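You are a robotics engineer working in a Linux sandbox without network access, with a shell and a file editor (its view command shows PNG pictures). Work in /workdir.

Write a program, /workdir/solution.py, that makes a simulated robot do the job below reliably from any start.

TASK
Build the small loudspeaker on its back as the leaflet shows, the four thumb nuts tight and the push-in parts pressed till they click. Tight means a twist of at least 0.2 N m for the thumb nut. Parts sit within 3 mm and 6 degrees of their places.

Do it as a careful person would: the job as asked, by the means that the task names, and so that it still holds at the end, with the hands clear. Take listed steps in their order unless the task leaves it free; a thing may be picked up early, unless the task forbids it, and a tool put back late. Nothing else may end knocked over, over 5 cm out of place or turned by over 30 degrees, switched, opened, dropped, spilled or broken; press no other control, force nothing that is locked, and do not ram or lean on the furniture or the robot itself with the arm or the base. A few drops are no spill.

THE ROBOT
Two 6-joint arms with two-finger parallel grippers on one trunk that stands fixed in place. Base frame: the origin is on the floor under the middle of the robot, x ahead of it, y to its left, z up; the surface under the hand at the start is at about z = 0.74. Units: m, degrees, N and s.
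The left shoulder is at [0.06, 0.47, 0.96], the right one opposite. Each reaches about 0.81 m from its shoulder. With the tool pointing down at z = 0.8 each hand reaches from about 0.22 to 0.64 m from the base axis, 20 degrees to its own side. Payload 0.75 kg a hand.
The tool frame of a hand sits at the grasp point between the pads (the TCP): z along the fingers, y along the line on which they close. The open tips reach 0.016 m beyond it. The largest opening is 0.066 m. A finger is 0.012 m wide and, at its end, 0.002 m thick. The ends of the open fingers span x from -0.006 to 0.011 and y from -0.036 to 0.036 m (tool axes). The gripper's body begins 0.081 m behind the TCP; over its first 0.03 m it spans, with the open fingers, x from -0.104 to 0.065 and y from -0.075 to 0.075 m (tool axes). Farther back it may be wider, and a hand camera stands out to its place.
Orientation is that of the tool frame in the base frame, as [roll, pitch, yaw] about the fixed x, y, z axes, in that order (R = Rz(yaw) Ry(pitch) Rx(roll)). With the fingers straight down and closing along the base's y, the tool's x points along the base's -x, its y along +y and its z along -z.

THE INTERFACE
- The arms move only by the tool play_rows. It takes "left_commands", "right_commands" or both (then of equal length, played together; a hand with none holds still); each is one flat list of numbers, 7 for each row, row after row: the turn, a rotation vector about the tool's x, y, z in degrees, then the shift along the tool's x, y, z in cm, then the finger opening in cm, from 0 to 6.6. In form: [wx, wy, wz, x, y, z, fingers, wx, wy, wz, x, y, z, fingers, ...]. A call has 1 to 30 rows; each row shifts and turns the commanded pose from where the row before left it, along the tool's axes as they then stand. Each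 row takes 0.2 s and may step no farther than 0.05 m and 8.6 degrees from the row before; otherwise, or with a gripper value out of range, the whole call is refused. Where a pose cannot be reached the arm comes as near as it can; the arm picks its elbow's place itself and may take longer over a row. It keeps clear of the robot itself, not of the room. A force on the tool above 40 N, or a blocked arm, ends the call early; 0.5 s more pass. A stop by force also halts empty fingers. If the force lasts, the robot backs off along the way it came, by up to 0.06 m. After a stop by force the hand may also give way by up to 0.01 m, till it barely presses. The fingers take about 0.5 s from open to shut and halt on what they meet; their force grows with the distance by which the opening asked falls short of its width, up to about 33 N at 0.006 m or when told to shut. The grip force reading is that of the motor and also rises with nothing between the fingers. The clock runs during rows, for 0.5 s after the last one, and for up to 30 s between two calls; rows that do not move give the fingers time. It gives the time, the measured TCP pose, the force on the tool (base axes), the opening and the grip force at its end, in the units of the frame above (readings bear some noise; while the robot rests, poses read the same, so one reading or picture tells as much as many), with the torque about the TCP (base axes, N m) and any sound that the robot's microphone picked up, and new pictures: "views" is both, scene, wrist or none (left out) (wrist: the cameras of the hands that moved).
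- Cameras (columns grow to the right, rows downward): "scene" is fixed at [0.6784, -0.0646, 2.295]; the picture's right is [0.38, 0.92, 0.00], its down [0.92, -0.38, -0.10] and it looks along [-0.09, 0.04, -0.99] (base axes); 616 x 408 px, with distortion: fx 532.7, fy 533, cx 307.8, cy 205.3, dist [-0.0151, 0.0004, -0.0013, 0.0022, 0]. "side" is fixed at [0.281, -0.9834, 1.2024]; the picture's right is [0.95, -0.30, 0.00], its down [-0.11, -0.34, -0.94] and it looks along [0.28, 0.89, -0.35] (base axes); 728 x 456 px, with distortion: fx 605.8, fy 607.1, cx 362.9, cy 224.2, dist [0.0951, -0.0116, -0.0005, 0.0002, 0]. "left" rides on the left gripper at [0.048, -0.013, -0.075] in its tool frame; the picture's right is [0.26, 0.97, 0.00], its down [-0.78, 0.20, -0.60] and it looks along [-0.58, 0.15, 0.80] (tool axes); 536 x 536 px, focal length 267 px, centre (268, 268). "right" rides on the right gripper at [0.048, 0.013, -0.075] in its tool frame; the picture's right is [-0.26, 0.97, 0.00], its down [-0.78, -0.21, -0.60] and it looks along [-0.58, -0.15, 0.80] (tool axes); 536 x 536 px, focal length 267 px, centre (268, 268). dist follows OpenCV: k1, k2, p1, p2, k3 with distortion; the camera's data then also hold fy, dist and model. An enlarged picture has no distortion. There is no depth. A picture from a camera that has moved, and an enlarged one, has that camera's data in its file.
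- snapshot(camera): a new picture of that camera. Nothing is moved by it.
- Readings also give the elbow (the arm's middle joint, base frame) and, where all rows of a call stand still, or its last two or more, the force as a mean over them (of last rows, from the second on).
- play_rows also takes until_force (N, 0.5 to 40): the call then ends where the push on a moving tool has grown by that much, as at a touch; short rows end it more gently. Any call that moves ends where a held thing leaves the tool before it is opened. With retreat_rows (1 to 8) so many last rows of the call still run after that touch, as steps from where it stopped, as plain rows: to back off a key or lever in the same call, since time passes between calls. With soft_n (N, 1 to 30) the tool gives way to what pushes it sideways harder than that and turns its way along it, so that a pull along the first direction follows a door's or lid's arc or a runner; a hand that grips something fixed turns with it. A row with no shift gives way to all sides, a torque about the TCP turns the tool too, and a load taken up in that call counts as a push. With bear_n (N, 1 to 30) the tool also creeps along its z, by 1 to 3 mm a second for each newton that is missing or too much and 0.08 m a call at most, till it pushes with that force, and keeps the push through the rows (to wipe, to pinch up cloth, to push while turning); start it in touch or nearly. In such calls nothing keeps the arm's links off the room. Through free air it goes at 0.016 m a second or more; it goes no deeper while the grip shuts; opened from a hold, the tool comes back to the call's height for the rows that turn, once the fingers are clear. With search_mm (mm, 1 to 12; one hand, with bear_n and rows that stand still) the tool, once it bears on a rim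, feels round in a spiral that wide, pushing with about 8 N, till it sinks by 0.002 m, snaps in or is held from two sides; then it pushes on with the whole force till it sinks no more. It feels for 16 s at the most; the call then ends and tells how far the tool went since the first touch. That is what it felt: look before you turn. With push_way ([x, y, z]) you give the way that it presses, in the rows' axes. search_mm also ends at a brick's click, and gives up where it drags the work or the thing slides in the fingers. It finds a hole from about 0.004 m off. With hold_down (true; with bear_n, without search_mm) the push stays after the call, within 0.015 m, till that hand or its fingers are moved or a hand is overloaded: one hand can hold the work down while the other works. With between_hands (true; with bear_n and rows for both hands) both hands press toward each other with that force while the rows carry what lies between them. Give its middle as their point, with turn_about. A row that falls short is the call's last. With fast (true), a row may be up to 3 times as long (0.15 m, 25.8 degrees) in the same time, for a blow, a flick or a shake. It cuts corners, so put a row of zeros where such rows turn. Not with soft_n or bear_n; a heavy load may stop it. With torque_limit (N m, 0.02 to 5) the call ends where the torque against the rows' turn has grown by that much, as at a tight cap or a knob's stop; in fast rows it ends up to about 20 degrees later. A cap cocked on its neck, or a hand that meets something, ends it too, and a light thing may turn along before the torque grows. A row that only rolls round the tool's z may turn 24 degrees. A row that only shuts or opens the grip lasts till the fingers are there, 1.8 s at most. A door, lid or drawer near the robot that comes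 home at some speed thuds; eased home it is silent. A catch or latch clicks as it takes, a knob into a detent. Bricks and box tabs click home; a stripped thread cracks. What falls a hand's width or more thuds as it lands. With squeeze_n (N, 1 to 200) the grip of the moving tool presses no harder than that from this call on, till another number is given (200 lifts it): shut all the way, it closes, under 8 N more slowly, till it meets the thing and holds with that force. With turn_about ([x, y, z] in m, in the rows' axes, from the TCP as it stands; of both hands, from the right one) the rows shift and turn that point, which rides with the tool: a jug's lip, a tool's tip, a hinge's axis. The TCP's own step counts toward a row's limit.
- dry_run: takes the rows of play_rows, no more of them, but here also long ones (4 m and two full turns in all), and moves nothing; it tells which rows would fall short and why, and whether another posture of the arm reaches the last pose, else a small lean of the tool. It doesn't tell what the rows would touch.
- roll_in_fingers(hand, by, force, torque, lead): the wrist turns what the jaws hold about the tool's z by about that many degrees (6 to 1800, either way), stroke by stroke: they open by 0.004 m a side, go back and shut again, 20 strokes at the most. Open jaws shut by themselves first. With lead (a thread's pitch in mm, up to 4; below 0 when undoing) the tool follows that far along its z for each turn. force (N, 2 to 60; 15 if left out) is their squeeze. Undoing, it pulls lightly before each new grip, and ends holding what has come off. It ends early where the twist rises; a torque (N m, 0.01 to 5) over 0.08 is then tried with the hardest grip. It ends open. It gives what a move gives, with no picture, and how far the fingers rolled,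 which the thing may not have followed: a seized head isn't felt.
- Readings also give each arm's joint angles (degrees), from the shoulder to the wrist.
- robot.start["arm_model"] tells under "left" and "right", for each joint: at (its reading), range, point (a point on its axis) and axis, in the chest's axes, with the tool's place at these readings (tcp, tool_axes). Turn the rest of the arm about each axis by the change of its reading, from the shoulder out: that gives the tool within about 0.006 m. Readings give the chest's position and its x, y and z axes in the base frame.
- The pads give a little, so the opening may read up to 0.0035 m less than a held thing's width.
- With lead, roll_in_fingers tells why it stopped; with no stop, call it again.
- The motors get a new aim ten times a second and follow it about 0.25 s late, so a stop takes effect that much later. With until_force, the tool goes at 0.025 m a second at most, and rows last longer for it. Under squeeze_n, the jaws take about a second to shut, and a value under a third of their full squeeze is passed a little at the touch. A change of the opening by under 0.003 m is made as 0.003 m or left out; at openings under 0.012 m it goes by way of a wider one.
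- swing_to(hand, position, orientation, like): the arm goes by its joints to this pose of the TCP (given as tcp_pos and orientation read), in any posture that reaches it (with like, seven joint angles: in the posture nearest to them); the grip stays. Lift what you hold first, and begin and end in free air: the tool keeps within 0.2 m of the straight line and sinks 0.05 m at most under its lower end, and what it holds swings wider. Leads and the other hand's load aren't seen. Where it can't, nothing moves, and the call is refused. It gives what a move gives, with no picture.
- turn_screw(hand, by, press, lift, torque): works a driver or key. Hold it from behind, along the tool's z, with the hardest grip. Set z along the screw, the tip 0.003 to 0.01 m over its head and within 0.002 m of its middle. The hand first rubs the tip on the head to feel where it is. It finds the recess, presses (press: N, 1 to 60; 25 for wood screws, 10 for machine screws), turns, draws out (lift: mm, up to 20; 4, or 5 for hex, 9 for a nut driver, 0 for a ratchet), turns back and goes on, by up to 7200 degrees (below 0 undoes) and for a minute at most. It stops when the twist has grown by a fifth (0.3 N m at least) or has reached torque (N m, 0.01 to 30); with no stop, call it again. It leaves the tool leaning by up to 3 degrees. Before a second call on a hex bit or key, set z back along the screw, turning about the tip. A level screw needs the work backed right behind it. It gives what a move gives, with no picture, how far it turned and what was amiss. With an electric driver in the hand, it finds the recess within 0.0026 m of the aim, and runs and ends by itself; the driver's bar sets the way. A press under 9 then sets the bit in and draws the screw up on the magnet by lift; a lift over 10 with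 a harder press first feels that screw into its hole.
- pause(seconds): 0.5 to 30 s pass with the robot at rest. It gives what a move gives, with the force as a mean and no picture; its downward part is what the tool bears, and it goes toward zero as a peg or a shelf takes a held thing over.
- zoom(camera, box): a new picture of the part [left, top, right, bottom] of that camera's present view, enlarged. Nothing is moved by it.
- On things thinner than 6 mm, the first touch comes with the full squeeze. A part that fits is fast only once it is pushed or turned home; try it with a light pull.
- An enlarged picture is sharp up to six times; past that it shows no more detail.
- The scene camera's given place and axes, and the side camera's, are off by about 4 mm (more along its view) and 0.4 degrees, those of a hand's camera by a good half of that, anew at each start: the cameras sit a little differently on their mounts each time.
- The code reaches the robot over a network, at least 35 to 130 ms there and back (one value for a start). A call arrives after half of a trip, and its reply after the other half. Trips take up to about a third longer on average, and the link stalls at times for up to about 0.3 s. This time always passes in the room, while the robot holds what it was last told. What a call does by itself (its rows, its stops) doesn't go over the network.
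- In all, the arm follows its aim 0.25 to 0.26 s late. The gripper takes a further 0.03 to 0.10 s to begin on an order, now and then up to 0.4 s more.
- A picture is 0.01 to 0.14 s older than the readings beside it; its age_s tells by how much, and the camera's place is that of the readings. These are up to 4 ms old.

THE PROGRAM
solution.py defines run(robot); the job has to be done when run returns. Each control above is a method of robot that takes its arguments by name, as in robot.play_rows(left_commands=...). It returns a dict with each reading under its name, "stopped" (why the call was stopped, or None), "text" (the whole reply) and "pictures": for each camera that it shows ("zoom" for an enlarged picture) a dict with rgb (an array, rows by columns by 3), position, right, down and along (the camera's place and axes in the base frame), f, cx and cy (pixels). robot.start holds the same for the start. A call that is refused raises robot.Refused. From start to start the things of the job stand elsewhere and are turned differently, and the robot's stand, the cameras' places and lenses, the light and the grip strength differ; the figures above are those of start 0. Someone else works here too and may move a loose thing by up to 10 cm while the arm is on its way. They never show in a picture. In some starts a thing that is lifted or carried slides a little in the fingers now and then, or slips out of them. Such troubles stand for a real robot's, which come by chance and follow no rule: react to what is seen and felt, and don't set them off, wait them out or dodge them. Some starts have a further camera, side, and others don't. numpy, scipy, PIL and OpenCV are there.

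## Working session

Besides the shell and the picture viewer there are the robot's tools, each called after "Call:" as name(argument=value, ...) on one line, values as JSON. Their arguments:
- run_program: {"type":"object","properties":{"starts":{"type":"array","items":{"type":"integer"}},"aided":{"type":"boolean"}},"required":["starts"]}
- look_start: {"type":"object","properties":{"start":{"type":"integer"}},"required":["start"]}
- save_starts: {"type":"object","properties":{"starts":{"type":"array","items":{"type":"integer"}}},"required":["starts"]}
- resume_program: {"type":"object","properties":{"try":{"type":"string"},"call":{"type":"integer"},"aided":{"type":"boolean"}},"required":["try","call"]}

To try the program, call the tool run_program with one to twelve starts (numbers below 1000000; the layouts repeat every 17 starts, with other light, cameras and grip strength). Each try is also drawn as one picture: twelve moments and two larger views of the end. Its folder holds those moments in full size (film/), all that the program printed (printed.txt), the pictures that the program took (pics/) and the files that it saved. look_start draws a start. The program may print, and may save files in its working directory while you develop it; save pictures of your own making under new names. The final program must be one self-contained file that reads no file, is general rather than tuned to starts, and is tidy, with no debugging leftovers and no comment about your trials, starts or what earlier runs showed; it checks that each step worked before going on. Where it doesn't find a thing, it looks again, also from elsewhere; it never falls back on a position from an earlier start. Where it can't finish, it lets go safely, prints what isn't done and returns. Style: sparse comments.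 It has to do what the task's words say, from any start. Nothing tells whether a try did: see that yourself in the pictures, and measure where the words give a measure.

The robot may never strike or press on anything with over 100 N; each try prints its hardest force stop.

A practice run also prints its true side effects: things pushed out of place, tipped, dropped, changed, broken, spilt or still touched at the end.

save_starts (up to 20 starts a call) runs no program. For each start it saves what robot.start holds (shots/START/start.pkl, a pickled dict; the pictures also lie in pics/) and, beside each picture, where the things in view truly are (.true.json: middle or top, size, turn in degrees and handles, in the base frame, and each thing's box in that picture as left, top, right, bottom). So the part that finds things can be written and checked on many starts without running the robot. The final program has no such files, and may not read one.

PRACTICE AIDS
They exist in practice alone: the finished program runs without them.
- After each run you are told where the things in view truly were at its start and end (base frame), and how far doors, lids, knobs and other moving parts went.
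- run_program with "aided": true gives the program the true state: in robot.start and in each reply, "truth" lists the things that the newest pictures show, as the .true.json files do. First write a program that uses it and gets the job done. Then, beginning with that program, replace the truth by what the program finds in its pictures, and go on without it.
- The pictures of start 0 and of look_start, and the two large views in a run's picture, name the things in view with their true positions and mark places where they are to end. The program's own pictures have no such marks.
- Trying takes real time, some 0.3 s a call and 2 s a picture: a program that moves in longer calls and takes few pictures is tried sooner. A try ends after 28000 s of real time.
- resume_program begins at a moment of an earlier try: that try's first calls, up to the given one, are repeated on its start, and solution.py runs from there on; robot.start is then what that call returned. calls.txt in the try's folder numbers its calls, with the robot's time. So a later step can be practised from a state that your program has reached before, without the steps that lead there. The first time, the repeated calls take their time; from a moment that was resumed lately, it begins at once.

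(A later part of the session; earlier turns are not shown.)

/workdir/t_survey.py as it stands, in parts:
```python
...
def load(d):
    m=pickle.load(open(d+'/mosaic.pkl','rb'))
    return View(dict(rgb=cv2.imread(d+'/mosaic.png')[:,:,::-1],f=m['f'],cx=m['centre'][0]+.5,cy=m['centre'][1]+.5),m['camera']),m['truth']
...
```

```bash
cd /workdir && sed -n 1,330p src/j_job.py
```

```text
# ---------------------------------------------------------------- the job

class Job:
    def __init__(self, robot):
        self.robot, self.sounds = robot, []
        self.arms = [Arm(robot, side, self.sounds) for side in HANDS]
        self.bench, self.calibration = Bench(self.arms), Calibration(self.arms)
        self.cabinet = self.anchor = None
        self.surveyed, self.done, self.turned = False, 0, 0
        self.upset = set()  # kinds of part that may have fallen

    @property
    def clicked(self):
        return SEATS[self.done][0] in PUSH_IN and self.sounds[-1:] not in ([], ["pop"])

    def nearest(self, point):
        return min(self.arms, key=lambda arm: arm.radius(point))

    # ------------------------------------------------------------ moving about

    def park(self, arm):
        if not arm.parked:
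            inward = -np.sign(arm.shoulder[1])
            T = pose(arm.shoulder + (0, 0.29 * inward, 0.03), turn(EZ * inward * 90 * DEG) @ DOWN)
            self.travel(arm, T, 0)
            arm.parked = True

    def travel(self, arm, T, above=0.06):
        """Takes the tool over everything in between to a place above T."""
        if T[0, 3] > STAND[0]:
            self.park(self.arms[arm is self.arms[0]])
        cloud = hand_cloud(arm.gap if arm.load else arm.opening)
        if arm.load:
            cloud = np.vstack([cloud, apply(arm.hold, arm.load.cloud)])
        here = arm.pose
        for height in np.arange(0.76, 1.06, 0.012):
            start = arm.drawn_in(shifted(here, EZ * max(0, height - here[2, 3])))
            end = arm.drawn_in(shifted(T, EZ * max(above, height - T[2, 3])))
            qa, qb = inverse(arm.side, start), inverse(arm.side, end)
            steps = int(np.abs((qb - qa) * (1, 1, 1, 0.5, 0.5, 0.5)).max() / (3 * DEG)) + 2
            way = (apply(forward(arm.side, q)[0], cloud) for q in np.linspace(qa, qb, steps))
            if all(X[:, 2].min() > TABLE + 0.03 and self.bench.clearance(np.vstack([X, X - 0.016 * EZ]), [arm.load]) > 0.012
                   for X in way):
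                break
        arm.rise(start[2, 3] - here[2, 3] - 0.008)
        arm.swing(end)
        self.surveyed = False

    # ------------------------------------------------------------ looking

    def survey(self, kinds=STOCK):
        """Finds the cabinet and the loose parts from overhead."""
        for arm in self.arms:
            self.park(arm)
        view, bench = overhead_view(self.robot, self.calibration.scene), self.bench
        cv2.imwrite(f"survey_{CALLS[0]}.png", np.uint8(view.rgb[:, :, ::-1]))  #D
        survey, before = Survey(view), bench.parts
        bench.parts = [part for part in before if part.fitted or part is self.cabinet]
        for lost in (arm.lost for arm in self.arms):
            if lost and lost.kind == "baffle" and bench.missing("baffle"):
                bench.parts += survey.find_leaning(lost, before)
        if self.cabinet is None or not self.see_work(view):
            self.find_work(survey)
        for part in bench.parts:
            survey.explain(part)
        for kind in kinds:
            if bench.missing(kind):
                bench.parts += survey.find(kind, bench.missing(kind), STOCK[kind][1], 0.005 * (kind == "baffle"))
        for kind in self.upset - {"baffle"}:
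            if bench.missing(kind):
                bench.parts += survey.find(kind, 1, TIPPED.get(kind, ()))
            if bench.missing(kind):
                height = FIRST_TOUCH["block"] if self.anchor is self.cabinet else FACE
                work = [part for part in bench.parts if part.fitted or part is self.cabinet]
                bench.parts += survey.find_on_work(kind, self.cabinet, height * MM, work, np.array(SEATS[self.done][1]) * MM)
        bench.clutter = survey.clutter()
        bench.unseen = next((part.footprint for part in bench.loose("baffle")), None)
        self.surveyed = True

    def find_work(self, survey):
        """Searches the whole overhead view for the cabinet; where something covers it, it is left where it was."""
        height = RIM * MM * (self.anchor is not self.cabinet)
        kind = self.anchor.kind if self.anchor else "cabinet"
        worth, T = max(survey.candidates(kind, resting(kind, 0, height), 1), key=lambda f: f[0], default=(0, None))
        if self.cabinet is None:
            if worth < 1:
                raise Trouble("the cabinet is not to be seen")
            self.cabinet = self.anchor = Part(kind, T)
            self.bench.parts = [self.cabinet]
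        if worth > 0.6:
            before = self.calibration.work
            self.calibration.work = flat_pose(*T[:2, 3], TABLE + height, bearing(T[:3, 0]))
            self.set_work(self.calibration.work)
            if not self.see_work(survey.view, ((10, 3),), 0.6) and worth < 1:
                self.calibration.work = before
                self.set_work(before)

    def search(self, kind):
        """Looks over the table for a missing part with the hands' cameras."""
        for arm, angle, reach in itertools.product(self.arms, (60, 25, -10), (0.3, 0.48)):
            toward = -np.sign(arm.shoulder[1]) * angle * DEG
            p = arm.shoulder + level(toward) * reach
            self.travel(arm, pose((p[0], p[1], TABLE + 0.25), turn(EZ * toward) @ turn(EY * 10 * DEG) @ DOWN), 0)
            view = arm.look()
            eye = view.camera[:3, 3]
            survey = Survey(flattened([view], eye, eye[:2] + [[-0.22], [0.22]]))
            for part in self.bench.parts:
                survey.explain(part)
            self.bench.parts += survey.find(kind, 1, STOCK[kind][1])
            if self.bench.loose(kind):
                return
        raise Trouble(f"no loose {kind} is to be seen")

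    def search_seat(self, kind, seat):
        """Looks whether a part that is missing from the table has stayed in or on its seat."""
        part = Part(kind, self.cabinet.pose @ pose(seat))
        view = self.view_from(self.nearest(part.place), part.place, 0.17)
        self.see_work(view, ((0, 0), (6, 2)))
        T, others = self.cabinet.pose @ pose(seat), self.bench.others(view, part)
        fit = max((view.find(part.shape, shifted(T, EZ * height), spread(4, 4, 3, 5, 5, 5), others)
                   for height in np.arange(0.001, FIRST_TOUCH[kind] * MM - seat[2] + 0.002, 0.006)), key=lambda f: f.quality)
        log("AT SEAT", kind, fit.quality, *mmdeg(offset(fit.pose, T)))  #D
        if fit.quality > 0.62:
            part.pose, part.seat = fit.pose, inv(self.cabinet.pose) @ fit.pose
            self.bench.parts.append(part)

    def see_work(self, view, doubts=((0, 0), (6, 2), (25, 12)), least=0.5):
        """Finds the cabinet, or the baffle once that covers it."""
        T = self.calibration.see_work(view, self.anchor.shape, self.bench.others(view, self.anchor), doubts, least)
        if T is not None:
            self.set_work(T)
        return T is not None

    def set_work(self, T):
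        self.cabinet.pose = T if self.anchor is self.cabinet else T @ inv(self.anchor.seat)
        for part in self.bench.parts:
            if part.seat is not None:
                part.pose = self.cabinet.pose @ part.seat

    def see_part(self, view, part):
        flat, others = part.kind != "baffle" and part.seat is None, self.bench.others(view, part)
        doubt = spread(6, 6, 1.2, 0.6, 0.6, 5) if flat else spread(6, 6, 6, 5, 5, 5)
        doubt += self.calibration.doubt(view, part.place)
        fit = view.find(part.shape, part.pose, doubt, others)
        start = shifted(fit.pose, EZ * 0.006)  # the baffle may lie on its rest
        for _ in range(4):
            if part.kind == "baffle" and fit.quality < 0.78:
                again = view.fit(part.shape, part.pose, doubt, others, start, 16)
                fit, start = max(fit, again, key=lambda f: f.quality), again.pose
                log("POLISHED", again.quality)  #D
        if fit.quality > 0.5:
            part.pose = fit.pose
        return fit.quality > 0.5

    def see_load(self, view):
        """Finds where the held part sits in the fingers; it may have slid or swivelled since it was taken."""
        arm, part = view.arm, view.arm.load
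        part.pose = expected = arm.pose @ arm.taken
        pads, axes = apply(arm.pose, PAD), arm.pose[:3, :3]
        A, others = carry(part.place - pads) @ both(axes), self.bench.others(view, part)
        fit = view.find(part.shape, expected, A @ spread(1.2, 0.5, 1, 1, 1.5, 1) @ A.T, others, 0.5)
        for swivel in (0, 10, -10, 22, -22):
            if fit.quality < (0.5 if swivel else 0.75):
                guess = pose(pads, turn(axes[:, 1] * swivel * DEG)) @ shifted(expected, -pads)
                slid = view.find(part.shape, guess, A @ spread(4, 0.8, 4, 3, 8, 3) @ A.T, others)
                if slid.quality > max(fit.quality + 0.12, 0.55):
                    fit, arm.taken = slid, inv(arm.pose) @ slid.pose
                    log("SLID", *mmdeg(offset(fit.pose, expected)))  #D
        if fit.quality > 0.45:
            arm.hold = inv(arm.pose) @ fit.pose
            log("hold", part.kind, (arm.hold[:3, 3] * 1000).round(1), arm.hold[:3, 2])  #D
        if fit.quality <= 0.45: log("LOAD NOT SEEN")  #D
        part.pose = arm.pose @ arm.hold

    def calibrate(self, arm):
        """Looks at the cabinet from a few sides, which tells the errors of the arm's joints."""
        toward = bearing(self.cabinet.place - arm.shoulder)
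        reach = min(0.5, arm.radius(self.cabinet.place) - 0.06)
        views, seen = [], 0
        for back, aside, spin, tilt in ((0.04, 0, 0, 0), (0, 0.13, -60, 12), (0, -0.13, 60, 12), (0.1, 0, 20, -12)):
            p = arm.shoulder + level(toward) * (reach - back) + level(toward + 90 * DEG) * aside
            R = turn(EZ * (toward + spin * DEG)) @ turn(EY * tilt * DEG) @ DOWN
            self.travel(arm, pose((p[0], p[1], TABLE + 0.21), R), 0)
            views.append(arm.look())
            seen += self.see_work(views[-1], ((0, 0), (6, 2)), 0.6)
        if seen < 2:
            raise Trouble(f"the {arm.side} hand's camera does not find the cabinet")
        self.calibration.see_fingers(views)

    def view_from(self, arm, point, height):
        toward = bearing(point - arm.shoulder)
        p = point - level(toward) * (height - 0.15)
        self.travel(arm, pose((p[0], p[1], TABLE + height), turn(EZ * toward) @ DOWN), 0)
        return arm.look()

    # ------------------------------------------------------------ handling

    def take(self, part, grasp):
        arm, grip = grasp.arm, grasp.grip
        arm.set_fingers(grip.opening)
        aimed = part.pose @ grasp.taking
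        height = max(0.04, apply(part.pose, part.cloud)[:, 2].max() - aimed[2, 3] + 0.035)
        self.travel(arm, aimed, height + 0.025)
        arm.descend(arm.drawn_in(shifted(aimed, EZ * height)), 0.005)
        view = arm.look()
        if not (self.see_work(view) if part is self.cabinet else self.see_part(view, part)):
            raise Trouble(f"the {part.kind} is not where it was")
        T = part.pose @ grasp.taking
        for _ in range(3):
            miss = arm.descend(T)
            if norm(miss[:2]) < (0.0015 if part.kind == "nut" else 0.002) and abs(miss[2]) < 0.002:
                break
        arm.set_fingers(0, grip.squeeze)
        log("GRIP", part.kind, "gap", arm.gap * 1000, "width", grip.width * 1000)  #D
        if not -0.008 < arm.gap - grip.width < 0.004:
            raise Trouble(f"the fingers did not close on the {part.kind}")
        slip = inv(T) @ arm.pose
        arm.hold = arm.taken = inv(grasp.tool @ pose(slip[:3, 3] * (1, 0, 1), slip[:3, :3]))
        arm.load, arm.grasp, arm.origin, arm.snags, part.seat = part, grasp, part.pose, 0, None
        for other in self.arms:
            other.lost = None

    def lift(self, arm):
        arm.unstretch()
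        arm.rise(0.03)
        self.see_load(arm.look())

    def let_go(self, arm):
        part, arm.load = arm.load, None
        part.pose = arm.pose @ arm.hold
        arm.set_fingers(arm.grasp.grip.opening)
        arm.rise(max(0.02, apply(part.pose, part.cloud)[:, 2].max() - arm.pose[2, 3] + 0.025))

    def put_down(self, arm, rest):
        part = arm.load
        self.travel(arm, rest @ inv(arm.hold))
        self.see_load(arm.look())
        T = rest @ inv(arm.hold)
        if arm.strain(T) == np.inf:
            T = arm.drawn_in(rest @ arm.grasp.tool)
        arm.descend(shifted(T, EZ * 0.012), 0.008)
        for _ in range(2):
            if arm.pose[2, 3] - T[2, 3] > 0.002:
                arm.lower(arm.pose[2, 3] - T[2, 3], 0.011 * arm.radius(T[:3, 3]) ** 2)
        self.let_go(arm)
        part.pose = pose((*part.place[:2], rest[2, 3]), rest[:3, :3])

    def make_room(self, area, site, spared=None):
        """Takes the loose parts out of an area; tells whether there were any."""
        bench = self.bench
        parts = [part for part in bench.in_the_way(area) if part is not spared]
        bench.reserved.append(area)
        for part in parts:
            seats = [np.array(seat) * MM for kind, seat in SEATS if kind == part.kind]
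            if part in bench.in_the_way(area):
                self.relay(part, site, {arm for seat in seats for arm in bench.fitters(part.kind, site, seat)})
        bench.reserved.pop()
        return bool(parts)

    def relay(self, part, site, fitters):
        """Sets a part down where it is easier to fit to the cabinet at its site."""
        for _ in range(3):
            plan = self.bench.relay(part, fitters)
            if plan is None:
                raise Trouble(f"no hand can get at the {part.kind}")
            grasp, rest = plan
            if part.kind != "baffle" or not self.make_room(Part(part.kind, rest).footprint, site, part):
                break
        log("RELAY", part.kind, grasp.arm.side, "tilt", grasp.tilt / DEG, "pen", grasp.grip.penalty, part.place, rest[:3, 3], rest[:3, 2])  #D
        self.take(part, grasp)
        self.lift(grasp.arm)
        self.put_down(grasp.arm, rest)
        part.visited.append(part.place)

    def clear_hands(self):
        """Sets back whatever a hand still holds, and lifts the hands."""
        for arm in self.arms:
            if arm.load and (arm.load is self.cabinet or arm.load.seat is not None or arm.snags > 1):
                self.let_go(arm)
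            elif arm.load:
                arm.snags += 1
                arm.rise(0.03)
                self.put_down(arm, arm.origin)
            elif not arm.parked:
                arm.set_fingers(max(arm.opening, arm.gap + 0.012))
                arm.rise(0.03)

    def haul(self, grasp, way):
        """Draws the cabinet along. Its wall lags askew in the fingers, by an angle that their opening tells."""
        arm, cabinet = grasp.arm, self.cabinet
        self.take(cabinet, grasp)
        first, shut = arm.command @ inv(arm.aim(way[0] @ grasp.tool)), arm.gap
        arm.play(*((first @ arm.aim(T @ grasp.tool), 0.012) for T in way[1:]))
        for k in range(4):
            pads, lag = apply(arm.pose, PAD), -np.sign(arm.twist) * np.arctan((arm.gap - shut) / 0.016)
            arm.hold = inv(arm.pose) @ flat_pose(*pads, lag) @ shifted(arm.pose @ arm.taken, -pads)
            T = way[-1] @ inv(arm.hold)
            miss = offset(T, arm.pose) * (1, 1, 0, 0, 0, 1)
            log("LAG", lag / DEG, *mmdeg(miss))  #D
            if k == 3 or norm(miss[:2]) + 0.1 * abs(miss[5]) < 0.005 or abs(lag) > 30 * DEG or arm.strain(T) == np.inf:
                break
            arm.play((nudged(arm.command, miss), 0.008))
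        self.let_go(arm)
        cabinet.pose = self.calibration.work = flat_pose(*cabinet.place[:2], TABLE, bearing(cabinet.pose[:3, 0]))
        self.calibration.loosen(12, 6)
        if not self.see_work(self.view_from(arm, cabinet.place, 0.21)):
            raise Trouble("the cabinet is not where it was")

    def move_cabinet(self):
        """Draws the cabinet over the table to where both hands reach it."""
        cabinet, bench = self.cabinet, self.bench
        for hauls in range(6):
            site = bench.site(cabinet, 0.3 + 0.5 * hauls)
            miss = offset(site, cabinet.pose)
            log("CABINET miss", miss[:3] * 1000, miss[5] / DEG)  #D
            if norm(miss[:2]) < 0.006 and abs(miss[5]) < 3 * DEG:
                return
            self.make_room(bench.swept(cabinet, site), site)
            plan = bench.haul(cabinet, shifted(site, EX * 0.008 * (abs(miss[5]) > 20 * DEG)))
            if plan is None:
                break
            log("HAUL", plan[0].arm.side, plan[0].grip.point, plan[0].tilt / DEG, len(plan[1]))  #D
            self.haul(*plan)
            truth_of(self, "cabinet")  #D
        raise Trouble("the cabinet could not be drawn within reach")

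    def fetch(self, kind, seat):
        """Takes up a part so that it can be seated; gives the arm and the part's pose in the cabinet."""
```

```bash
cd /workdir && sed -n 330,620p src/j_job.py; cat src/z_debug.py
```

```text
        """Takes up a part so that it can be seated; gives the arm and the part's pose in the cabinet."""
        bench = self.bench
        fitters = bench.fitters(kind, self.cabinet.pose, seat)
        for _ in range(8):
            part = min(bench.loose(kind), key=lambda p: (p.seat is None, bench.work_left(p.place, p.pose[:3, 2], fitters)))
            grasp = bench.direct(part, self.cabinet.pose, seat)
            if grasp is not None:
                log("INSTALL", kind, grasp.arm.side, part.place)  #D
                self.take(part, grasp)
                self.lift(grasp.arm)
                return grasp.arm, bench.seat_for(part, grasp, self.cabinet.pose, seat)[1]
            self.relay(part, self.cabinet.pose, fitters)
        raise Trouble(f"the {kind} could not be brought within reach")

    # ------------------------------------------------------------ fitting

    def see_miss(self, arm, S):
        """Looks how far the load is off a pose in the cabinet's frame."""
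        view = arm.look()
        self.see_load(view)
        if arm.load.kind == "baffle":
            self.see_work(view, ((0, 0), (3, 1)), 0.6)
        elif not self.see_work(view):
            raise Trouble("the cabinet is not where it was")
        miss = offset(arm.pose @ arm.hold, self.cabinet.pose @ S)
        log("MISS", arm.load.kind, *mmdeg(miss))  #D
        truth_of(self, arm.load.kind, arm.load.place)  #D
        return miss

    def align(self, arm, S):
        """Holds the load just above its seat, lined up by the hand's camera."""
        gap = 0.008 if arm.weight else 0.005
        hover = shifted(S, EZ * (FIRST_TOUCH[arm.load.kind] * MM + gap - S[2, 3]))
        self.travel(arm, self.cabinet.pose @ hover @ inv(arm.hold), 0.04)
        for k in range(7):
            miss = self.see_miss(arm, hover)
            if k == 6 or k and norm(miss[:2]) < 0.0006 + 0.00015 * k and 0.001 - gap < miss[2] < 0.008:
                return
            arm.descend(self.cabinet.pose @ hover @ inv(arm.hold), learning=1 / (1 + 0.5 * k))

    def height_of_load(self, arm, S):
        return (inv(self.cabinet.pose @ S) @ arm.pose @ arm.hold)[2, 3]

    def feed(self, arm, S, height, limit):
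        """Lowers the load to a height over its seat, wiggling it if it stays above the limit."""
        kind = arm.load.kind
        arm.lower(self.height_of_load(arm, S) - height, 0.004)
        log("FED", kind, self.height_of_load(arm, S) * 1000, "limit", limit * 1000)  #D
        for size in (0.003, 0.0055):
            if self.height_of_load(arm, S) > limit:
                arm.lower(0, 0.002)
                arm.wiggle(size, TWIST.get(kind, 0) * DEG)
                log("WIGGLED", kind, self.height_of_load(arm, S) * 1000)  #D
        if self.height_of_load(arm, S) > limit and arm.load.round:
            arm.bear(20, 2, search_mm=3)
            log("SEARCHED", kind, self.height_of_load(arm, S) * 1000)  #D
        return self.height_of_load(arm, S) < limit + 0.0015 * (kind == "block")

    def enter(self, arm, S):
        """Brings the load past the rim of its seat."""
        rim = FIRST_TOUCH[arm.load.kind] * MM - S[2, 3]
        self.align(arm, S)
        if self.feed(arm, S, rim - 0.002, max(rim - 0.0035, 0.0015)):
            arm.load.seat = S
        return arm.load.seat is not None

    def withdraw(self, arm):
        log("AGAIN")  #D
        arm.load.seat = None
        arm.rise(0.025)
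        self.calibration.loosen(1.5, 0.5)

    def lay_in(self, arm, S):
        """Lowers a part into its place; the baffle, once it is on the studs, sinks the last bit by itself."""
        part, leeway = arm.load, 0.006 * (arm.load.kind == "baffle")
        for k in range(4):
            if self.enter(arm, S):
                self.feed(arm, S, 0, 0.002 + leeway / 2)
                miss = self.see_miss(arm, S)
                if miss[2] < 0.0013 + leeway + 0.0006 * k and norm(miss[3:5]) < 1.2 * part.slant:
                    return self.let_go(arm)
            self.withdraw(arm)
        raise Trouble(f"the {part.kind} does not go down into its place")

    def push_in(self, arm, S):
        if not any(self.enter(arm, S) or self.withdraw(arm) for _ in range(3)):
            raise Trouble(f"the {arm.load.kind} does not go into its place")
        arm.lower(self.height_of_load(arm, S) - 0.004, 0.004)
        log("SUNK", self.height_of_load(arm, S) * 1000)  #D
        for force in (14, 28):
            if not self.clicked:
                arm.bear(force, 12)
                log("PRESSED", force, self.height_of_load(arm, S) * 1000)  #D
        self.let_go(arm)

    def hover_over(self, arm, T, height):
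        """Brings the empty hand above a tool pose in the cabinet's frame and looks where the cabinet is."""
        self.travel(arm, self.cabinet.pose @ T, height + 0.02)
        arm.descend(shifted(self.cabinet.pose @ T, EZ * height), 0.005)
        if not self.see_work(arm.look()):
            raise Trouble("the cabinet is not where it was")
        arm.descend(self.cabinet.pose @ T)

    def press_on_top(self, arm, part, angle):
        """Presses a part home with the fingertips."""
        top, opening = np.array(PUSH_IN[part.kind]) * MM
        self.calibration.loosen(1.5, 0.5)
        arm.set_fingers(opening)
        T = arm.upright_at(apply(part.pose, EZ * top) + EZ * (TIP[2] + 0.006), angle, TIP[0])
        self.hover_over(arm, inv(self.cabinet.pose) @ T, 0.02)
        arm.bear(30, 16)
        log("TOP PRESSED", (arm.pose[2, 3] - T[2, 3] + 0.006) * 1000)  #D
        arm.rise(0.03)

    def start_nut(self, arm, S):
        """Sets a nut on its stud and starts it with one stroke of the wrist."""
        for _ in range(4):
            self.align(arm, S)
            arm.lower(self.height_of_load(arm, S) - 0.006, 0.002)
            log("FED nut", self.height_of_load(arm, S) * 1000)  #D
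            arm.load.seat, about = S, np.clip(arm.hold[0, 3], -0.007, 0.007)
            arm.roll(STROKE, 22.5, about=about, squeeze_n=20)
            arm.play((arm.aim(arm.pose, arm.ROLLING), 0.03))
            if norm(self.see_miss(arm, S)[:2]) < 0.0038:
                arm.load, self.turned = None, 2 * STROKE
                return
            arm.roll(-STROKE - 8, 22.5, about=about)
            self.withdraw(arm)
        raise Trouble("the nut does not go onto its stud")

    def regrip(self, arm, point, angle, bias):
        """Rolls the open hand back round a nut and centres it there; gives the correction that this took."""
        arm.opening = 0.04
        for swing in (0, 60, 0, 60, 0):
            start = shifted(arm.aim(arm.upright_at(point, arm.wrist_angle, AXIS), arm.ROLLING), bias)
            arm.roll(angle + swing, 22.5, start, AXIS)
            error = point - apply(arm.pose, EX * AXIS)
            log("err", error * 1000, "bias", bias * 1000)  #D
            bias = np.clip(bias + error * (0.5, 0.5, 0.4), -0.012, (0.012, 0.012, 0.006))
            if not swing and norm(error[:2]) < 0.003 and abs(error[2]) < 0.0045:
                break
        arm.opening = 0
        return bias

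    def tighten(self, arm, seat):
        """Runs a nut down stroke by stroke, the last ones slowly, till it has resisted twice."""
        bias, resisted = np.zeros(3), False
        for _ in range(20):
            point = apply(self.cabinet.pose, seat + EZ * (0.0198 + 0.0008 * max(0, THREAD - self.turned) / 360))
            slow = resisted or self.turned > FREE_RUN
            span, step, squeeze, limit = (70, 5, 200, 0.25) if slow else (STROKE, 22.5, 15, 0.2)
            bias = self.regrip(arm, point, -span, bias)
            stopped = arm.roll(span, step, about=AXIS, squeeze_n=squeeze, torque_limit=limit)
            went = arm.wrist_angle + span
            log("STROKE", self.turned, went, stopped, arm.twist, arm.gap * 1000)  #D
            if arm.gap < 0.02:
                raise Trouble("the fingers lost the nut")
            self.turned += went
            if stopped:
                arm.set_fingers(0.04)
                if resisted and went < 45:
                    return arm.rise(0.035)
                arm.swing(shifted(arm.upright_at(point, arm.wrist_angle, AXIS), bias), arm.ROLLING)
            resisted = stopped
        raise Trouble("the nut does not come tight")

    def check_seated(self, arm, part, S):
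        """Takes a click as proof that a part sits in its place, or else looks."""
        view, part.pose, part.seat = arm.look(), self.cabinet.pose @ S, S
        if part.kind == "baffle":
            self.anchor, self.calibration.work, part.fitted = part, self.calibration.work @ S, True
            self.cabinet.shape = SHAPES["covered"]
        self.calibration.loosen(1.5, 0.5)
        self.see_work(view)
        T, others = self.cabinet.pose @ S, self.bench.others(view, part)
        fit = view.find(part.shape, T, spread(1, 1, 2, 2, 2, 2), others)
        if fit.quality < (0.8 if part.kind == "block" else 0.6):
            fit = max(fit, view.find(part.shape, T, spread(4, 4, 5, 6, 6, 6), others), key=lambda f: f.quality)
        miss, leeway = part.miss(fit.pose, T), 2 if part.kind == "nut" else 1
        log("SEATED", part.kind, fit.quality, *mmdeg(miss), self.sounds)  #D
        truth_of(self, part.kind, part.place); truth_of(self, "cabinet")  #D
        sits = (fit.quality > 0.5 / leeway and norm(miss[:2]) < 0.004 and miss[2] < 0.0018 * leeway
                and norm(miss[3:5]) < part.slant)
        if not (sits or self.clicked):
            raise Trouble(f"the {part.kind} does not sit in its place")
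        if part.kind in PUSH_IN and not self.clicked:
            print(f"The {part.kind} sits in its place, but was not heard to click.")
        part.fitted = True

    def locate(self, kind, seat):
        """Makes sure that a part for this seat is known; one that has clicked is in the seat."""
        bench = self.bench
        if self.clicked:
            bench.parts = [part for part in bench.parts if part.kind != kind or part.fitted or part.seat is None]
            bench.parts.append(Part(kind, self.cabinet.pose @ pose(seat), pose(seat)))
        if bench.missing(kind) and not self.surveyed:
            self.survey()
        if bench.missing(kind) and not any(part.seat is not None for part in bench.loose(kind)):
            self.search_seat(kind, seat)
        if not bench.loose(kind) and kind not in self.upset:
            self.upset.add(kind)
            self.survey()
        if not bench.loose(kind):
            self.search(kind)

    def install(self, kind, seat):
        if self.anchor.kind == kind:
            return
        self.locate(kind, seat)
        if kind == "baffle" and cramped(self.cabinet):
            self.move_cabinet()
        part = next((p for p in self.bench.loose(kind) if p.begun(seat)), None)
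        if part is not None:
            arm, S = self.nearest(part.place), pose(seat)
            if kind == "nut":
                arm.set_fingers(0.04)
                self.hover_over(arm, inv(self.cabinet.pose) @ arm.upright_at(part.place + EZ * 0.022, 0, AXIS), 0.03)
            elif self.clicked:
                self.view_from(arm, part.place, 0.17)
        else:
            arm, S = self.fetch(kind, seat)
            part = arm.load
            (self.start_nut if kind == "nut" else self.push_in if kind in PUSH_IN else self.lay_in)(arm, S)
        if kind == "nut":
            self.tighten(arm, seat)
        for angle in (0, 60, -60):
            if kind in PUSH_IN and not self.clicked:
                self.press_on_top(arm, part, angle)
                log("TOP CLICK" if self.clicked else "NO CLICK")  #D
        self.check_seated(arm, part, S)

    # ------------------------------------------------------------ the whole

    def persist(self, step, *args, tries=6):
        """Does a step; after a mishap it frees the hands, looks afresh and does it again."""
        for attempt in range(tries):
            try:
                if attempt:
                    self.clear_hands()
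                    self.survey()
                return step(*args)
            except (Trouble, self.robot.Refused) as trouble:
                log("TROUBLE", trouble, traceback.format_exc().splitlines()[-9:-2])  #D
                self.bench.reserved, reason = [], trouble
                self.upset |= {arm.lost.kind for arm in self.arms if arm.lost} - {"cabinet"}
        raise Trouble(reason)

    def prepare(self):
        self.persist(self.survey, ())
        for arm in self.arms:
            self.persist(self.calibrate, arm)
        self.persist(self.survey)
        checkpoint(self, "surveyed")  #D
        self.persist(self.move_cabinet)

    def assemble(self):
        for kind, seat in SEATS[self.done:]:
            checkpoint(self, kind)  #D
            self.sounds.clear()
            self.persist(self.install, kind, np.array(seat) * MM)
            self.done += 1

    def leave(self):
        for _ in range(3):
            try:
                self.clear_hands()
                for arm in self.arms:
                    self.park(arm)
                return
            except (Trouble, self.robot.Refused) as trouble:
                print(f"Trouble in clearing the hands: {trouble}")


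def run(robot):
    job = Job(robot)
    try:
        job.prepare()
        job.assemble()
    except Trouble as trouble:
        print(f"Not done ({trouble}): " + ", ".join(kind for kind, _ in SEATS[job.done:]))
    job.leave()


import pickle, time, base64, traceback
np.set_printoptions(precision=3, suppress=True, linewidth=200)
FITS, CALLS, CAP = [], [0], [1700]
LOG = []
def log(*a):
    LOG.append(' '.join(str(np.round(x, 3) if isinstance(x, (float, np.ndarray)) else x) for x in (CALLS[0], *a)))
def flush():
    open('log.txt', 'w').write('\n'.join(LOG) + '\n'); pickle.dump(FITS, open('fits.pkl', 'wb'))
def register():
    import sys, types
    m = sys.modules['sol'] = types.ModuleType('sol')
    for k, v in list(globals().items()):
        if isinstance(v, type) and v.__module__ == __name__: v.__module__ = 'sol'; setattr(m, k, v)
def resume(robot):
    register()
    if not RESUME: return None
    job = pickle.loads(base64.b64decode(RESUME[1])); CALLS[0] = RESUME[0]; attach(job, robot); return job
def log_fit(view, shape, prior, fit, others):
    name = lambda s: ([k for k, v in SHAPES.items() if v is s] + ['fingers'])[0]
    d = offset(fit.pose, prior)
    log('fit', len(FITS), name(shape), 'q', round(fit.quality, 2), 'n', fit.count, *mmdeg(d))
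    FITS.append(dict(call=CALLS[0], key=view.key, camera=view.camera, kind=name(shape), prior=prior, pose=fit.pose, quality=fit.quality,
                     gap=view.arm.gap if view.arm else None, tool=view.arm.pose if view.arm else None, others=[(name(s), T) for s, T in others]))
KIND = {'speaker cabinet': 'cabinet', 'damping block': 'block', 'speaker baffle': 'baffle', 'crossover board': 'board', 'thumb nut': 'nut', 'woofer': 'woofer', 'tweeter': 'tweeter', 'bass vent': 'vent', 'level knob': 'knob'}
def truepose(t):
    k = KIND[t['name']]; c = np.array(t['centre'])
    if t['tilt'] > 45:
        R = turn(EZ * (t['yaw'] + 180) * DEG) @ turn(EY * t['tilt'] * DEG); return pose(c - R[:, 2] * t['size'][2] / 2, R)
    return flat_pose(c[0], c[1], c[2] - t['size'][2] / 2 if k == 'baffle' else t['foot_top_z'][0], t['yaw'] * DEG)
class Counted:
    def __init__(s, robot): s.robot, s.start, s.Refused, s.truth = robot, robot.start, robot.Refused, robot.start.get('truth')
    def __getattr__(s, n):
        def f(**kw):
            CALLS[0] += 1
            r = getattr(s.robot, n)(**kw)
            if r.get('truth'): s.truth = r['truth']
            if r.get('time_s', 0) > CAP[0]: raise TimeoutError('overtime')
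            return r
        return f
def checkpoint(job, tag):
    robot = job.robot
    for o in (job, *job.arms): o.robot = None
    for p in job.bench.parts + [a.lost for a in job.arms if a.lost]: p.shape = None
    pickle.dump(job, open(f'ck_{CALLS[0]}.pkl', 'wb'))
    attach(job, robot)
    log('CHECKPOINT', tag); flush()
def attach(job, robot):
    for o in (job, *job.arms): o.robot = robot
    for p in job.bench.parts + [a.lost for a in job.arms if a.lost]: p.shape = SHAPES[p.kind]
    if job.anchor is not job.cabinet: job.cabinet.shape = SHAPES['covered']
def truth_of(job, kind, near=None):
    L = [t for t in job.robot.truth or [] if KIND.get(t['name']) == kind]
    if near is not None: L = sorted(L, key=lambda t: norm(t['centre'] - near))[:1]
    for t in L: log('TRUTH', kind, t['centre'], t['yaw'], t['tilt'], t['foot_top_z'])
def mmdeg(d): return [' '.join('%.1f' % x for x in v).join('[]') for v in (d[:3] * 1000, d[3:] / DEG)]
def log_call(arm, r):
    extra = [l for l in r['text'].splitlines() if not l.startswith(('left_', 'right_', 'chest', 'time_s')) or len(l) > 90]
    extra = [l for l in extra if 'joints allow' not in l and l.strip()]
    log('call', arm.side[0], r['time_s'], (arm.reading[:3, 3] * 1000).round(1), round(arm.gap * 1000, 1), r[arm.side + '_ft_force'], r[arm.side + '_ft_torque'][2], r[arm.side + '_joint angles'][-1], *extra)

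def run(robot):
    global AXIS
    robot = Counted(robot); t0 = time.process_time(); AXIS = 0.0015 * (int(robot.start['left_tcp_pos'][0] * 1e4 + .5) % 2); log('AXIS', AXIS * 1000)
    job = resume(robot) or Job(robot)
    try:
        try:
            if job.cabinet is None: job.prepare()
            elif job.done == 0: job.persist(job.move_cabinet)
            job.assemble()
        except Trouble as trouble: print(f"Not done ({trouble}): " + ", ".join(kind for kind, _ in SEATS[job.done:]))
        checkpoint(job, 'end')
        job.leave()
    except Exception: log(traceback.format_exc()); print(traceback.format_exc()[-300:])
    print('troubles', sum('TROUBLE' in l for l in LOG), 'cpu', round(time.process_time() - t0))
    flush()
```

```bash
cd /workdir && python3 -c "
import pickle
s=pickle.load(open('shots/0/start.pkl','rb'))
for j in s['arm_model']['left']['joints'] if 'joints' in s['arm_model']['left'] else s['arm_model']['left']: print(j)
"; cat t37.py; cat t39.py; cat smoke.py | head -60
```

```text
at
range
point
axis
slides
tcp
tool_axes
exec(open('/workdir/dev.py').read())
import types
log_fit=lambda *a:None
L=[]
log=lambda *a:L.append(a)
def load_job(f):
    m=sys.modules['sol']=types.ModuleType('sol')
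    for k,v in list(globals().items()):
        if isinstance(v,type): setattr(m,k,v)
    j=pickle.load(open(f,'rb'))
    for p in j.bench.parts: p.shape=SHAPES[p.kind]
    if j.anchor is not j.cabinet: j.cabinet.shape=SHAPES['covered']
    return j
if __name__=='__main__':
  for a in sys.argv[1:]:
    s,c=a.split(':'); d='runs/030_start'+s; c=int(c)
    ck=max(int(x.split('_')[-1][:-4]) for x in glob.glob(d+'/ck_*') if int(x.split('_')[-1][:-4])<=c)
    j=load_job(f'{d}/ck_{ck}.pkl'); v,F=survey_view(d,c); j.set_work(F['pose']); sv=Survey(v)
    work=[p for p in j.bench.parts if p.fitted or p is j.cabinet]
    for kind in ('nut','tweeter','woofer','vent','knob') if j.anchor is not j.cabinet else ('board','block'):
        L.clear(); t=time.time(); r=sv.find_on_work(kind,j.cabinet,(FACE if j.anchor is not j.cabinet else 15.8)*MM,work,np.array(SEATS[j.done][1])*MM)
        best=[l for l in L if l[-1]][:1]
        print(a,SEATS[j.done][0],'|',kind,len(r),[(round(l[2],2),l[3],(l[4]*1000).round(),round(l[5],1)) for l in best],round(time.time()-t),'s')
import glob,re,numpy as np,json
SH=np.array([[.06,.47],[.06,-.47]])
rad=lambda p:np.linalg.norm(SH-p[:2],axis=1).min()
for d in sorted(glob.glob('runs/0[123]*_start*')):
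    try: L=open(d+'/log.txt').read().splitlines()
    except: continue
    for i,l in enumerate(L):
        m=re.search(r'TROUBLE the (\w+) is not where',l)
        if m and m[1]!='cabinet':
            k=m[1]
            num=lambda x:np.array(re.search(r'\[([^\]]+)\]',x)[1].split(),float)
            b=[x for x in L[:i] if f'RELAY {k}' in x or f'INSTALL {k}' in x]
            if not b: continue
            b=num(b[-1]); a=[num(x) for x in L[i:i+150] if f'found {k}' in x][:4]
            if not a: continue
            a=min(a,key=lambda a:np.linalg.norm(a-b))
            print(d[5:],l.split()[0],k,b[:2],a[:2],'moved %.0f'%(1000*np.linalg.norm((a-b)[:2])),'r %.3f -> %.3f'%(rad(b),rad(a)))
R=[]
for n in range(17):
    T={}
    for f in glob.glob(f'shots/{n}/pics/*scene.true.json')+glob.glob(f'shots/{n}/*scene.true.json'):
        j=json.load(open(f)); j=j if isinstance(j,list) else j.get('things',j)
        print(n,[(t['name'][-6:],t['centre'][:2],round(rad(np.array(t['centre'])),3)) for t in j if rad(np.array(t['centre']))>0.66 and 'leaf' not in t['name']])
"""smoke.py layout...: runs the job against a perfect kinematic robot with stubbed vision, to catch plain bugs"""
exec(open('/workdir/dev.py').read())
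os.makedirs('/tmp/smoke',exist_ok=True); os.chdir('/tmp/smoke'); RESUME=None
checkpoint=lambda *a:None
class Fake:
    Refused=type('Refused',(Exception,),{})
    def __init__(s,n):
        s.start=FakeRobot(n).start; s.T={h:tcp(s.start,h) for h in HANDS}; s.gap={h:.066 for h in HANDS}; s.t=0; s.n=0; s.job=None; s.twist=0; s.rolled=0
        s.mount={h:inv(s.T[h])@camera_pose(s.start['pictures'][h]) for h in HANDS}; s.truth=None
    def reply(s,text='',**kw):
        r=dict(stopped=None,text=text,time_s=round(s.t,1),pictures={}); s.n+=1
        for h in HANDS: r.update({h+'_tcp_pos':s.T[h][:3,3].tolist(),h+'_orientation':Rotation.from_matrix(s.T[h][:3,:3]).as_euler('xyz',degrees=True).tolist(),h+'_finger_gap':s.gap[h],h+'_ft_force':[0,0,0],h+'_ft_torque':[0,0,s.twist],h+'_joint angles':[0]*7})
        return {**r,**kw}
    def play_rows(s,**kw):
        h='left' if 'left_commands' in kw else 'right'; rows=np.reshape(kw[h+'_commands'],(-1,7)); assert 1<=len(rows)<=30,len(rows); text=''; s.twist=0
        A=pose(kw.get('turn_about',(0,0,0)))
        for r in rows:
            assert norm(r[3:6])<=5.001 and (norm(r[:3])<=8.6 or (norm(r[:2])==0 and norm(r[3:6])==0 and abs(r[2])<=24)),r
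            s.T[h]=s.T[h]@A@pose(r[3:6]/100,turn(r[:3]*DEG))@inv(A); s.t+=.2
            s.gap[h]=r[6]/100 if r[6]>0 else s.width
            if 'torque_limit' in kw:
                s.rolled+=r[2]
                if s.rolled>2100: text='now the measured one'; s.twist=.35; s.stops=getattr(s,'stops',0)+1; s.rolled*=s.stops%2; break
        if kw.get('bear_n',0)>10: text='heard: snap'
        s.t+=.6; return s.reply(text)
    def swing_to(s,hand,position,orientation,like):
        T=pose(position,Rotation.from_euler('xyz',orientation,degrees=True).as_matrix()); s.t+=1+np.abs(inverse(hand,T)-inverse(hand,s.T[hand])).max()/1.0; s.T[hand]=T; return s.reply()
    def snapshot(s,camera):
        C=s.T[camera]@s.mount[camera]; s.t+=.1; s.pics+=1
        return s.reply(pictures={camera:dict(rgb=np.zeros((536,536,3)),f=267,cx=268,cy=268,position=C[:3,3],right=C[:3,0],down=C[:3,1],along=C[:3,2])})
View.find=lambda self,shape,prior,cov,others=(),least=.6: Fit(prior,np.eye(6),.9,100)
def survey(self,kinds=STOCK):
    for arm in self.arms: self.park(arm)
    if self.cabinet is None:
        self.bench.parts=true_parts(N); self.cabinet=self.anchor=self.bench.of_kind('cabinet')[0]; self.calibration.work=self.cabinet.pose
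Job.survey=survey
take0=Job.take
def take(self,part,grasp): R.width=grasp.grip.width; take0(self,part,grasp)
Job.take=take
for N in map(int,sys.argv[1:]):
    R=Fake(N); R.pics=0; LOG.clear(); run(R); print(N,'time',round(R.t),'calls',R.n,'pics',R.pics); print('\n'.join([l for l in LOG if 'TROUBLE' in l or 'Traceback' in l][:3]))
```

```bash
cd /workdir && python3 -c "
import pickle
s=pickle.load(open('shots/0/start.pkl','rb'))
m=s['arm_model']['left']
print(m['at'],m['range'])
"; python3 t39.py | head -70
```

```text
[41.4, 10.75, 0.0, 81.05, -0.02, 89.01, 41.25] [[-175.0, 175.0], [-104.0, 70.0], [0.0, 0.0], [2.0, 178.0], [-175.0, 175.0], [-105.0, 126.0], [-175.0, 175.0]]
021_start36 48 nut [ 0.517 -0.049] [ 0.583 -0.093] moved 79 r 0.621 -> 0.645
021_start37 151 block [0.484 0.47 ] [0.484 0.533] moved 63 r 0.424 -> 0.429
021_start39 201 block [0.606 0.446] [0.554 0.46 ] moved 54 r 0.547 -> 0.494
021_start40 205 baffle [ 0.553 -0.427] [ 0.553 -0.429] moved 2 r 0.495 -> 0.495
021_start43 272 baffle [0.511 0.039] [0.494 0.029] moved 20 r 0.624 -> 0.619
024_start51 137 baffle [ 0.528 -0.212] [ 0.526 -0.211] moved 2 r 0.534 -> 0.533
024_start52 42 woofer [0.361 0.125] [0.334 0.064] moved 67 r 0.458 -> 0.490
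024_start53 98 baffle [ 0.688 -0.296] [ 0.709 -0.245] moved 55 r 0.652 -> 0.687
024_start55 38 board [0.491 0.153] [0.581 0.159] moved 90 r 0.535 -> 0.607
024_start60 83 board [0.57  0.258] [0.641 0.201] moved 91 r 0.552 -> 0.640
024_start60 216 baffle [ 0.524 -0.38 ] [ 0.525 -0.381] moved 1 r 0.473 -> 0.473
024_start62 85 baffle [ 0.726 -0.361] [ 0.788 -0.433] moved 95 r 0.675 -> 0.729
024_start66 141 baffle [ 0.399 -0.269] [ 0.392 -0.258] moved 13 r 0.394 -> 0.394
030_start68 44 tweeter [0.52  0.148] [0.442 0.178] moved 84 r 0.562 -> 0.481
030_start70 278 baffle [ 0.534 -0.288] [ 0.537 -0.288] moved 3 r 0.508 -> 0.511
030_start73 77 nut [ 0.285 -0.072] [ 0.28  -0.018] moved 54 r 0.457 -> 0.503
030_start73 484 baffle [ 0.641 -0.396] [ 0.64  -0.396] moved 1 r 0.586 -> 0.585
033_start85 100 board [0.719 0.246] [0.629 0.253] moved 90 r 0.696 -> 0.609
033_start86 128 block [0.561 0.01 ] [0.647 0.019] moved 86 r 0.680 -> 0.740
033_start87 237 baffle [ 0.524 -0.289] [ 0.524 -0.289] moved 0 r 0.498 -> 0.498
033_start88 592 knob [ 0.341 -0.132] [ 0.388 -0.171] moved 61 r 0.440 -> 0.444
033_start90 329 baffle [ 0.641 -0.395] [ 0.641 -0.395] moved 0 r 0.586 -> 0.586
033_start90 342 baffle [ 0.641 -0.395] [ 0.641 -0.395] moved 0 r 0.586 -> 0.586
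033_start94 36 block [0.395 0.106] [0.476 0.121] moved 82 r 0.495 -> 0.543
033_start98 169 baffle [ 0.541 -0.397] [ 0.541 -0.395] moved 2 r 0.487 -> 0.487
033_start99 157 baffle [ 0.556 -0.352] [ 0.535 -0.375] moved 31 r 0.510 -> 0.484
0 [('abinet', [0.601, -0.062], np.float64(0.678)), (' board', [0.714, 0.238], np.float64(0.694))]
1 [(' block', [0.647, -0.074], np.float64(0.708)), (' block', [0.563, 0.009], np.float64(0.682)), ('baffle', [0.765, -0.413], np.float64(0.707)), (' board', [0.662, 0.113], np.float64(0.7)), ('e rest', [0.729, -0.357], np.float64(0.678))]
2 [(' board', [0.762, 0.533], np.float64(0.705)), ('l knob', [0.685, 0.154], np.float64(0.7))]
3 [('s vent', [0.774, 0.46], np.float64(0.714))]
4 [('weeter', [0.748, 0.288], np.float64(0.712))]
5 []
6 [('mb nut', [0.645, -0.157], np.float64(0.663))]
7 [('abinet', [0.55, 0.016], np.float64(0.668)), ('l knob', [0.648, -0.137], np.float64(0.676))]
8 [('l knob', [0.58, -0.031], np.float64(0.681))]
9 [('woofer', [0.606, 0.043], np.float64(0.693)), ('s vent', [0.734, 0.394], np.float64(0.678)), ('l knob', [0.614, -0.103], np.float64(0.665))]
10 [(' block', [0.716, 0.369], np.float64(0.664)), ('weeter', [0.774, 0.449], np.float64(0.714))]
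11 [(' block', [0.717, 0.387], np.float64(0.662)), ('baffle', [0.729, -0.353], np.float64(0.679)), (' board', [0.648, 0.135], np.float64(0.677)), ('mb nut', [0.637, -0.094], np.float64(0.689))]
12 [('mb nut', [0.647, -0.16], np.float64(0.664)), ('s vent', [0.642, 0.049], np.float64(0.718)), ('l knob', [0.643, -0.061], np.float64(0.712))]
13 [(' board', [0.62, -0.029], np.float64(0.713))]
14 [('mb nut', [0.669, -0.143], np.float64(0.691)), ('s vent', [0.719, 0.346], np.float64(0.671))]
15 [('baffle', [0.762, -0.404], np.float64(0.705)), ('s vent', [0.729, 0.44], np.float64(0.67))]
16 [('abinet', [0.561, 0.004], np.float64(0.684)), (' block', [0.724, 0.32], np.float64(0.681)), (' board', [0.645, 0.157], np.float64(0.663))]
```

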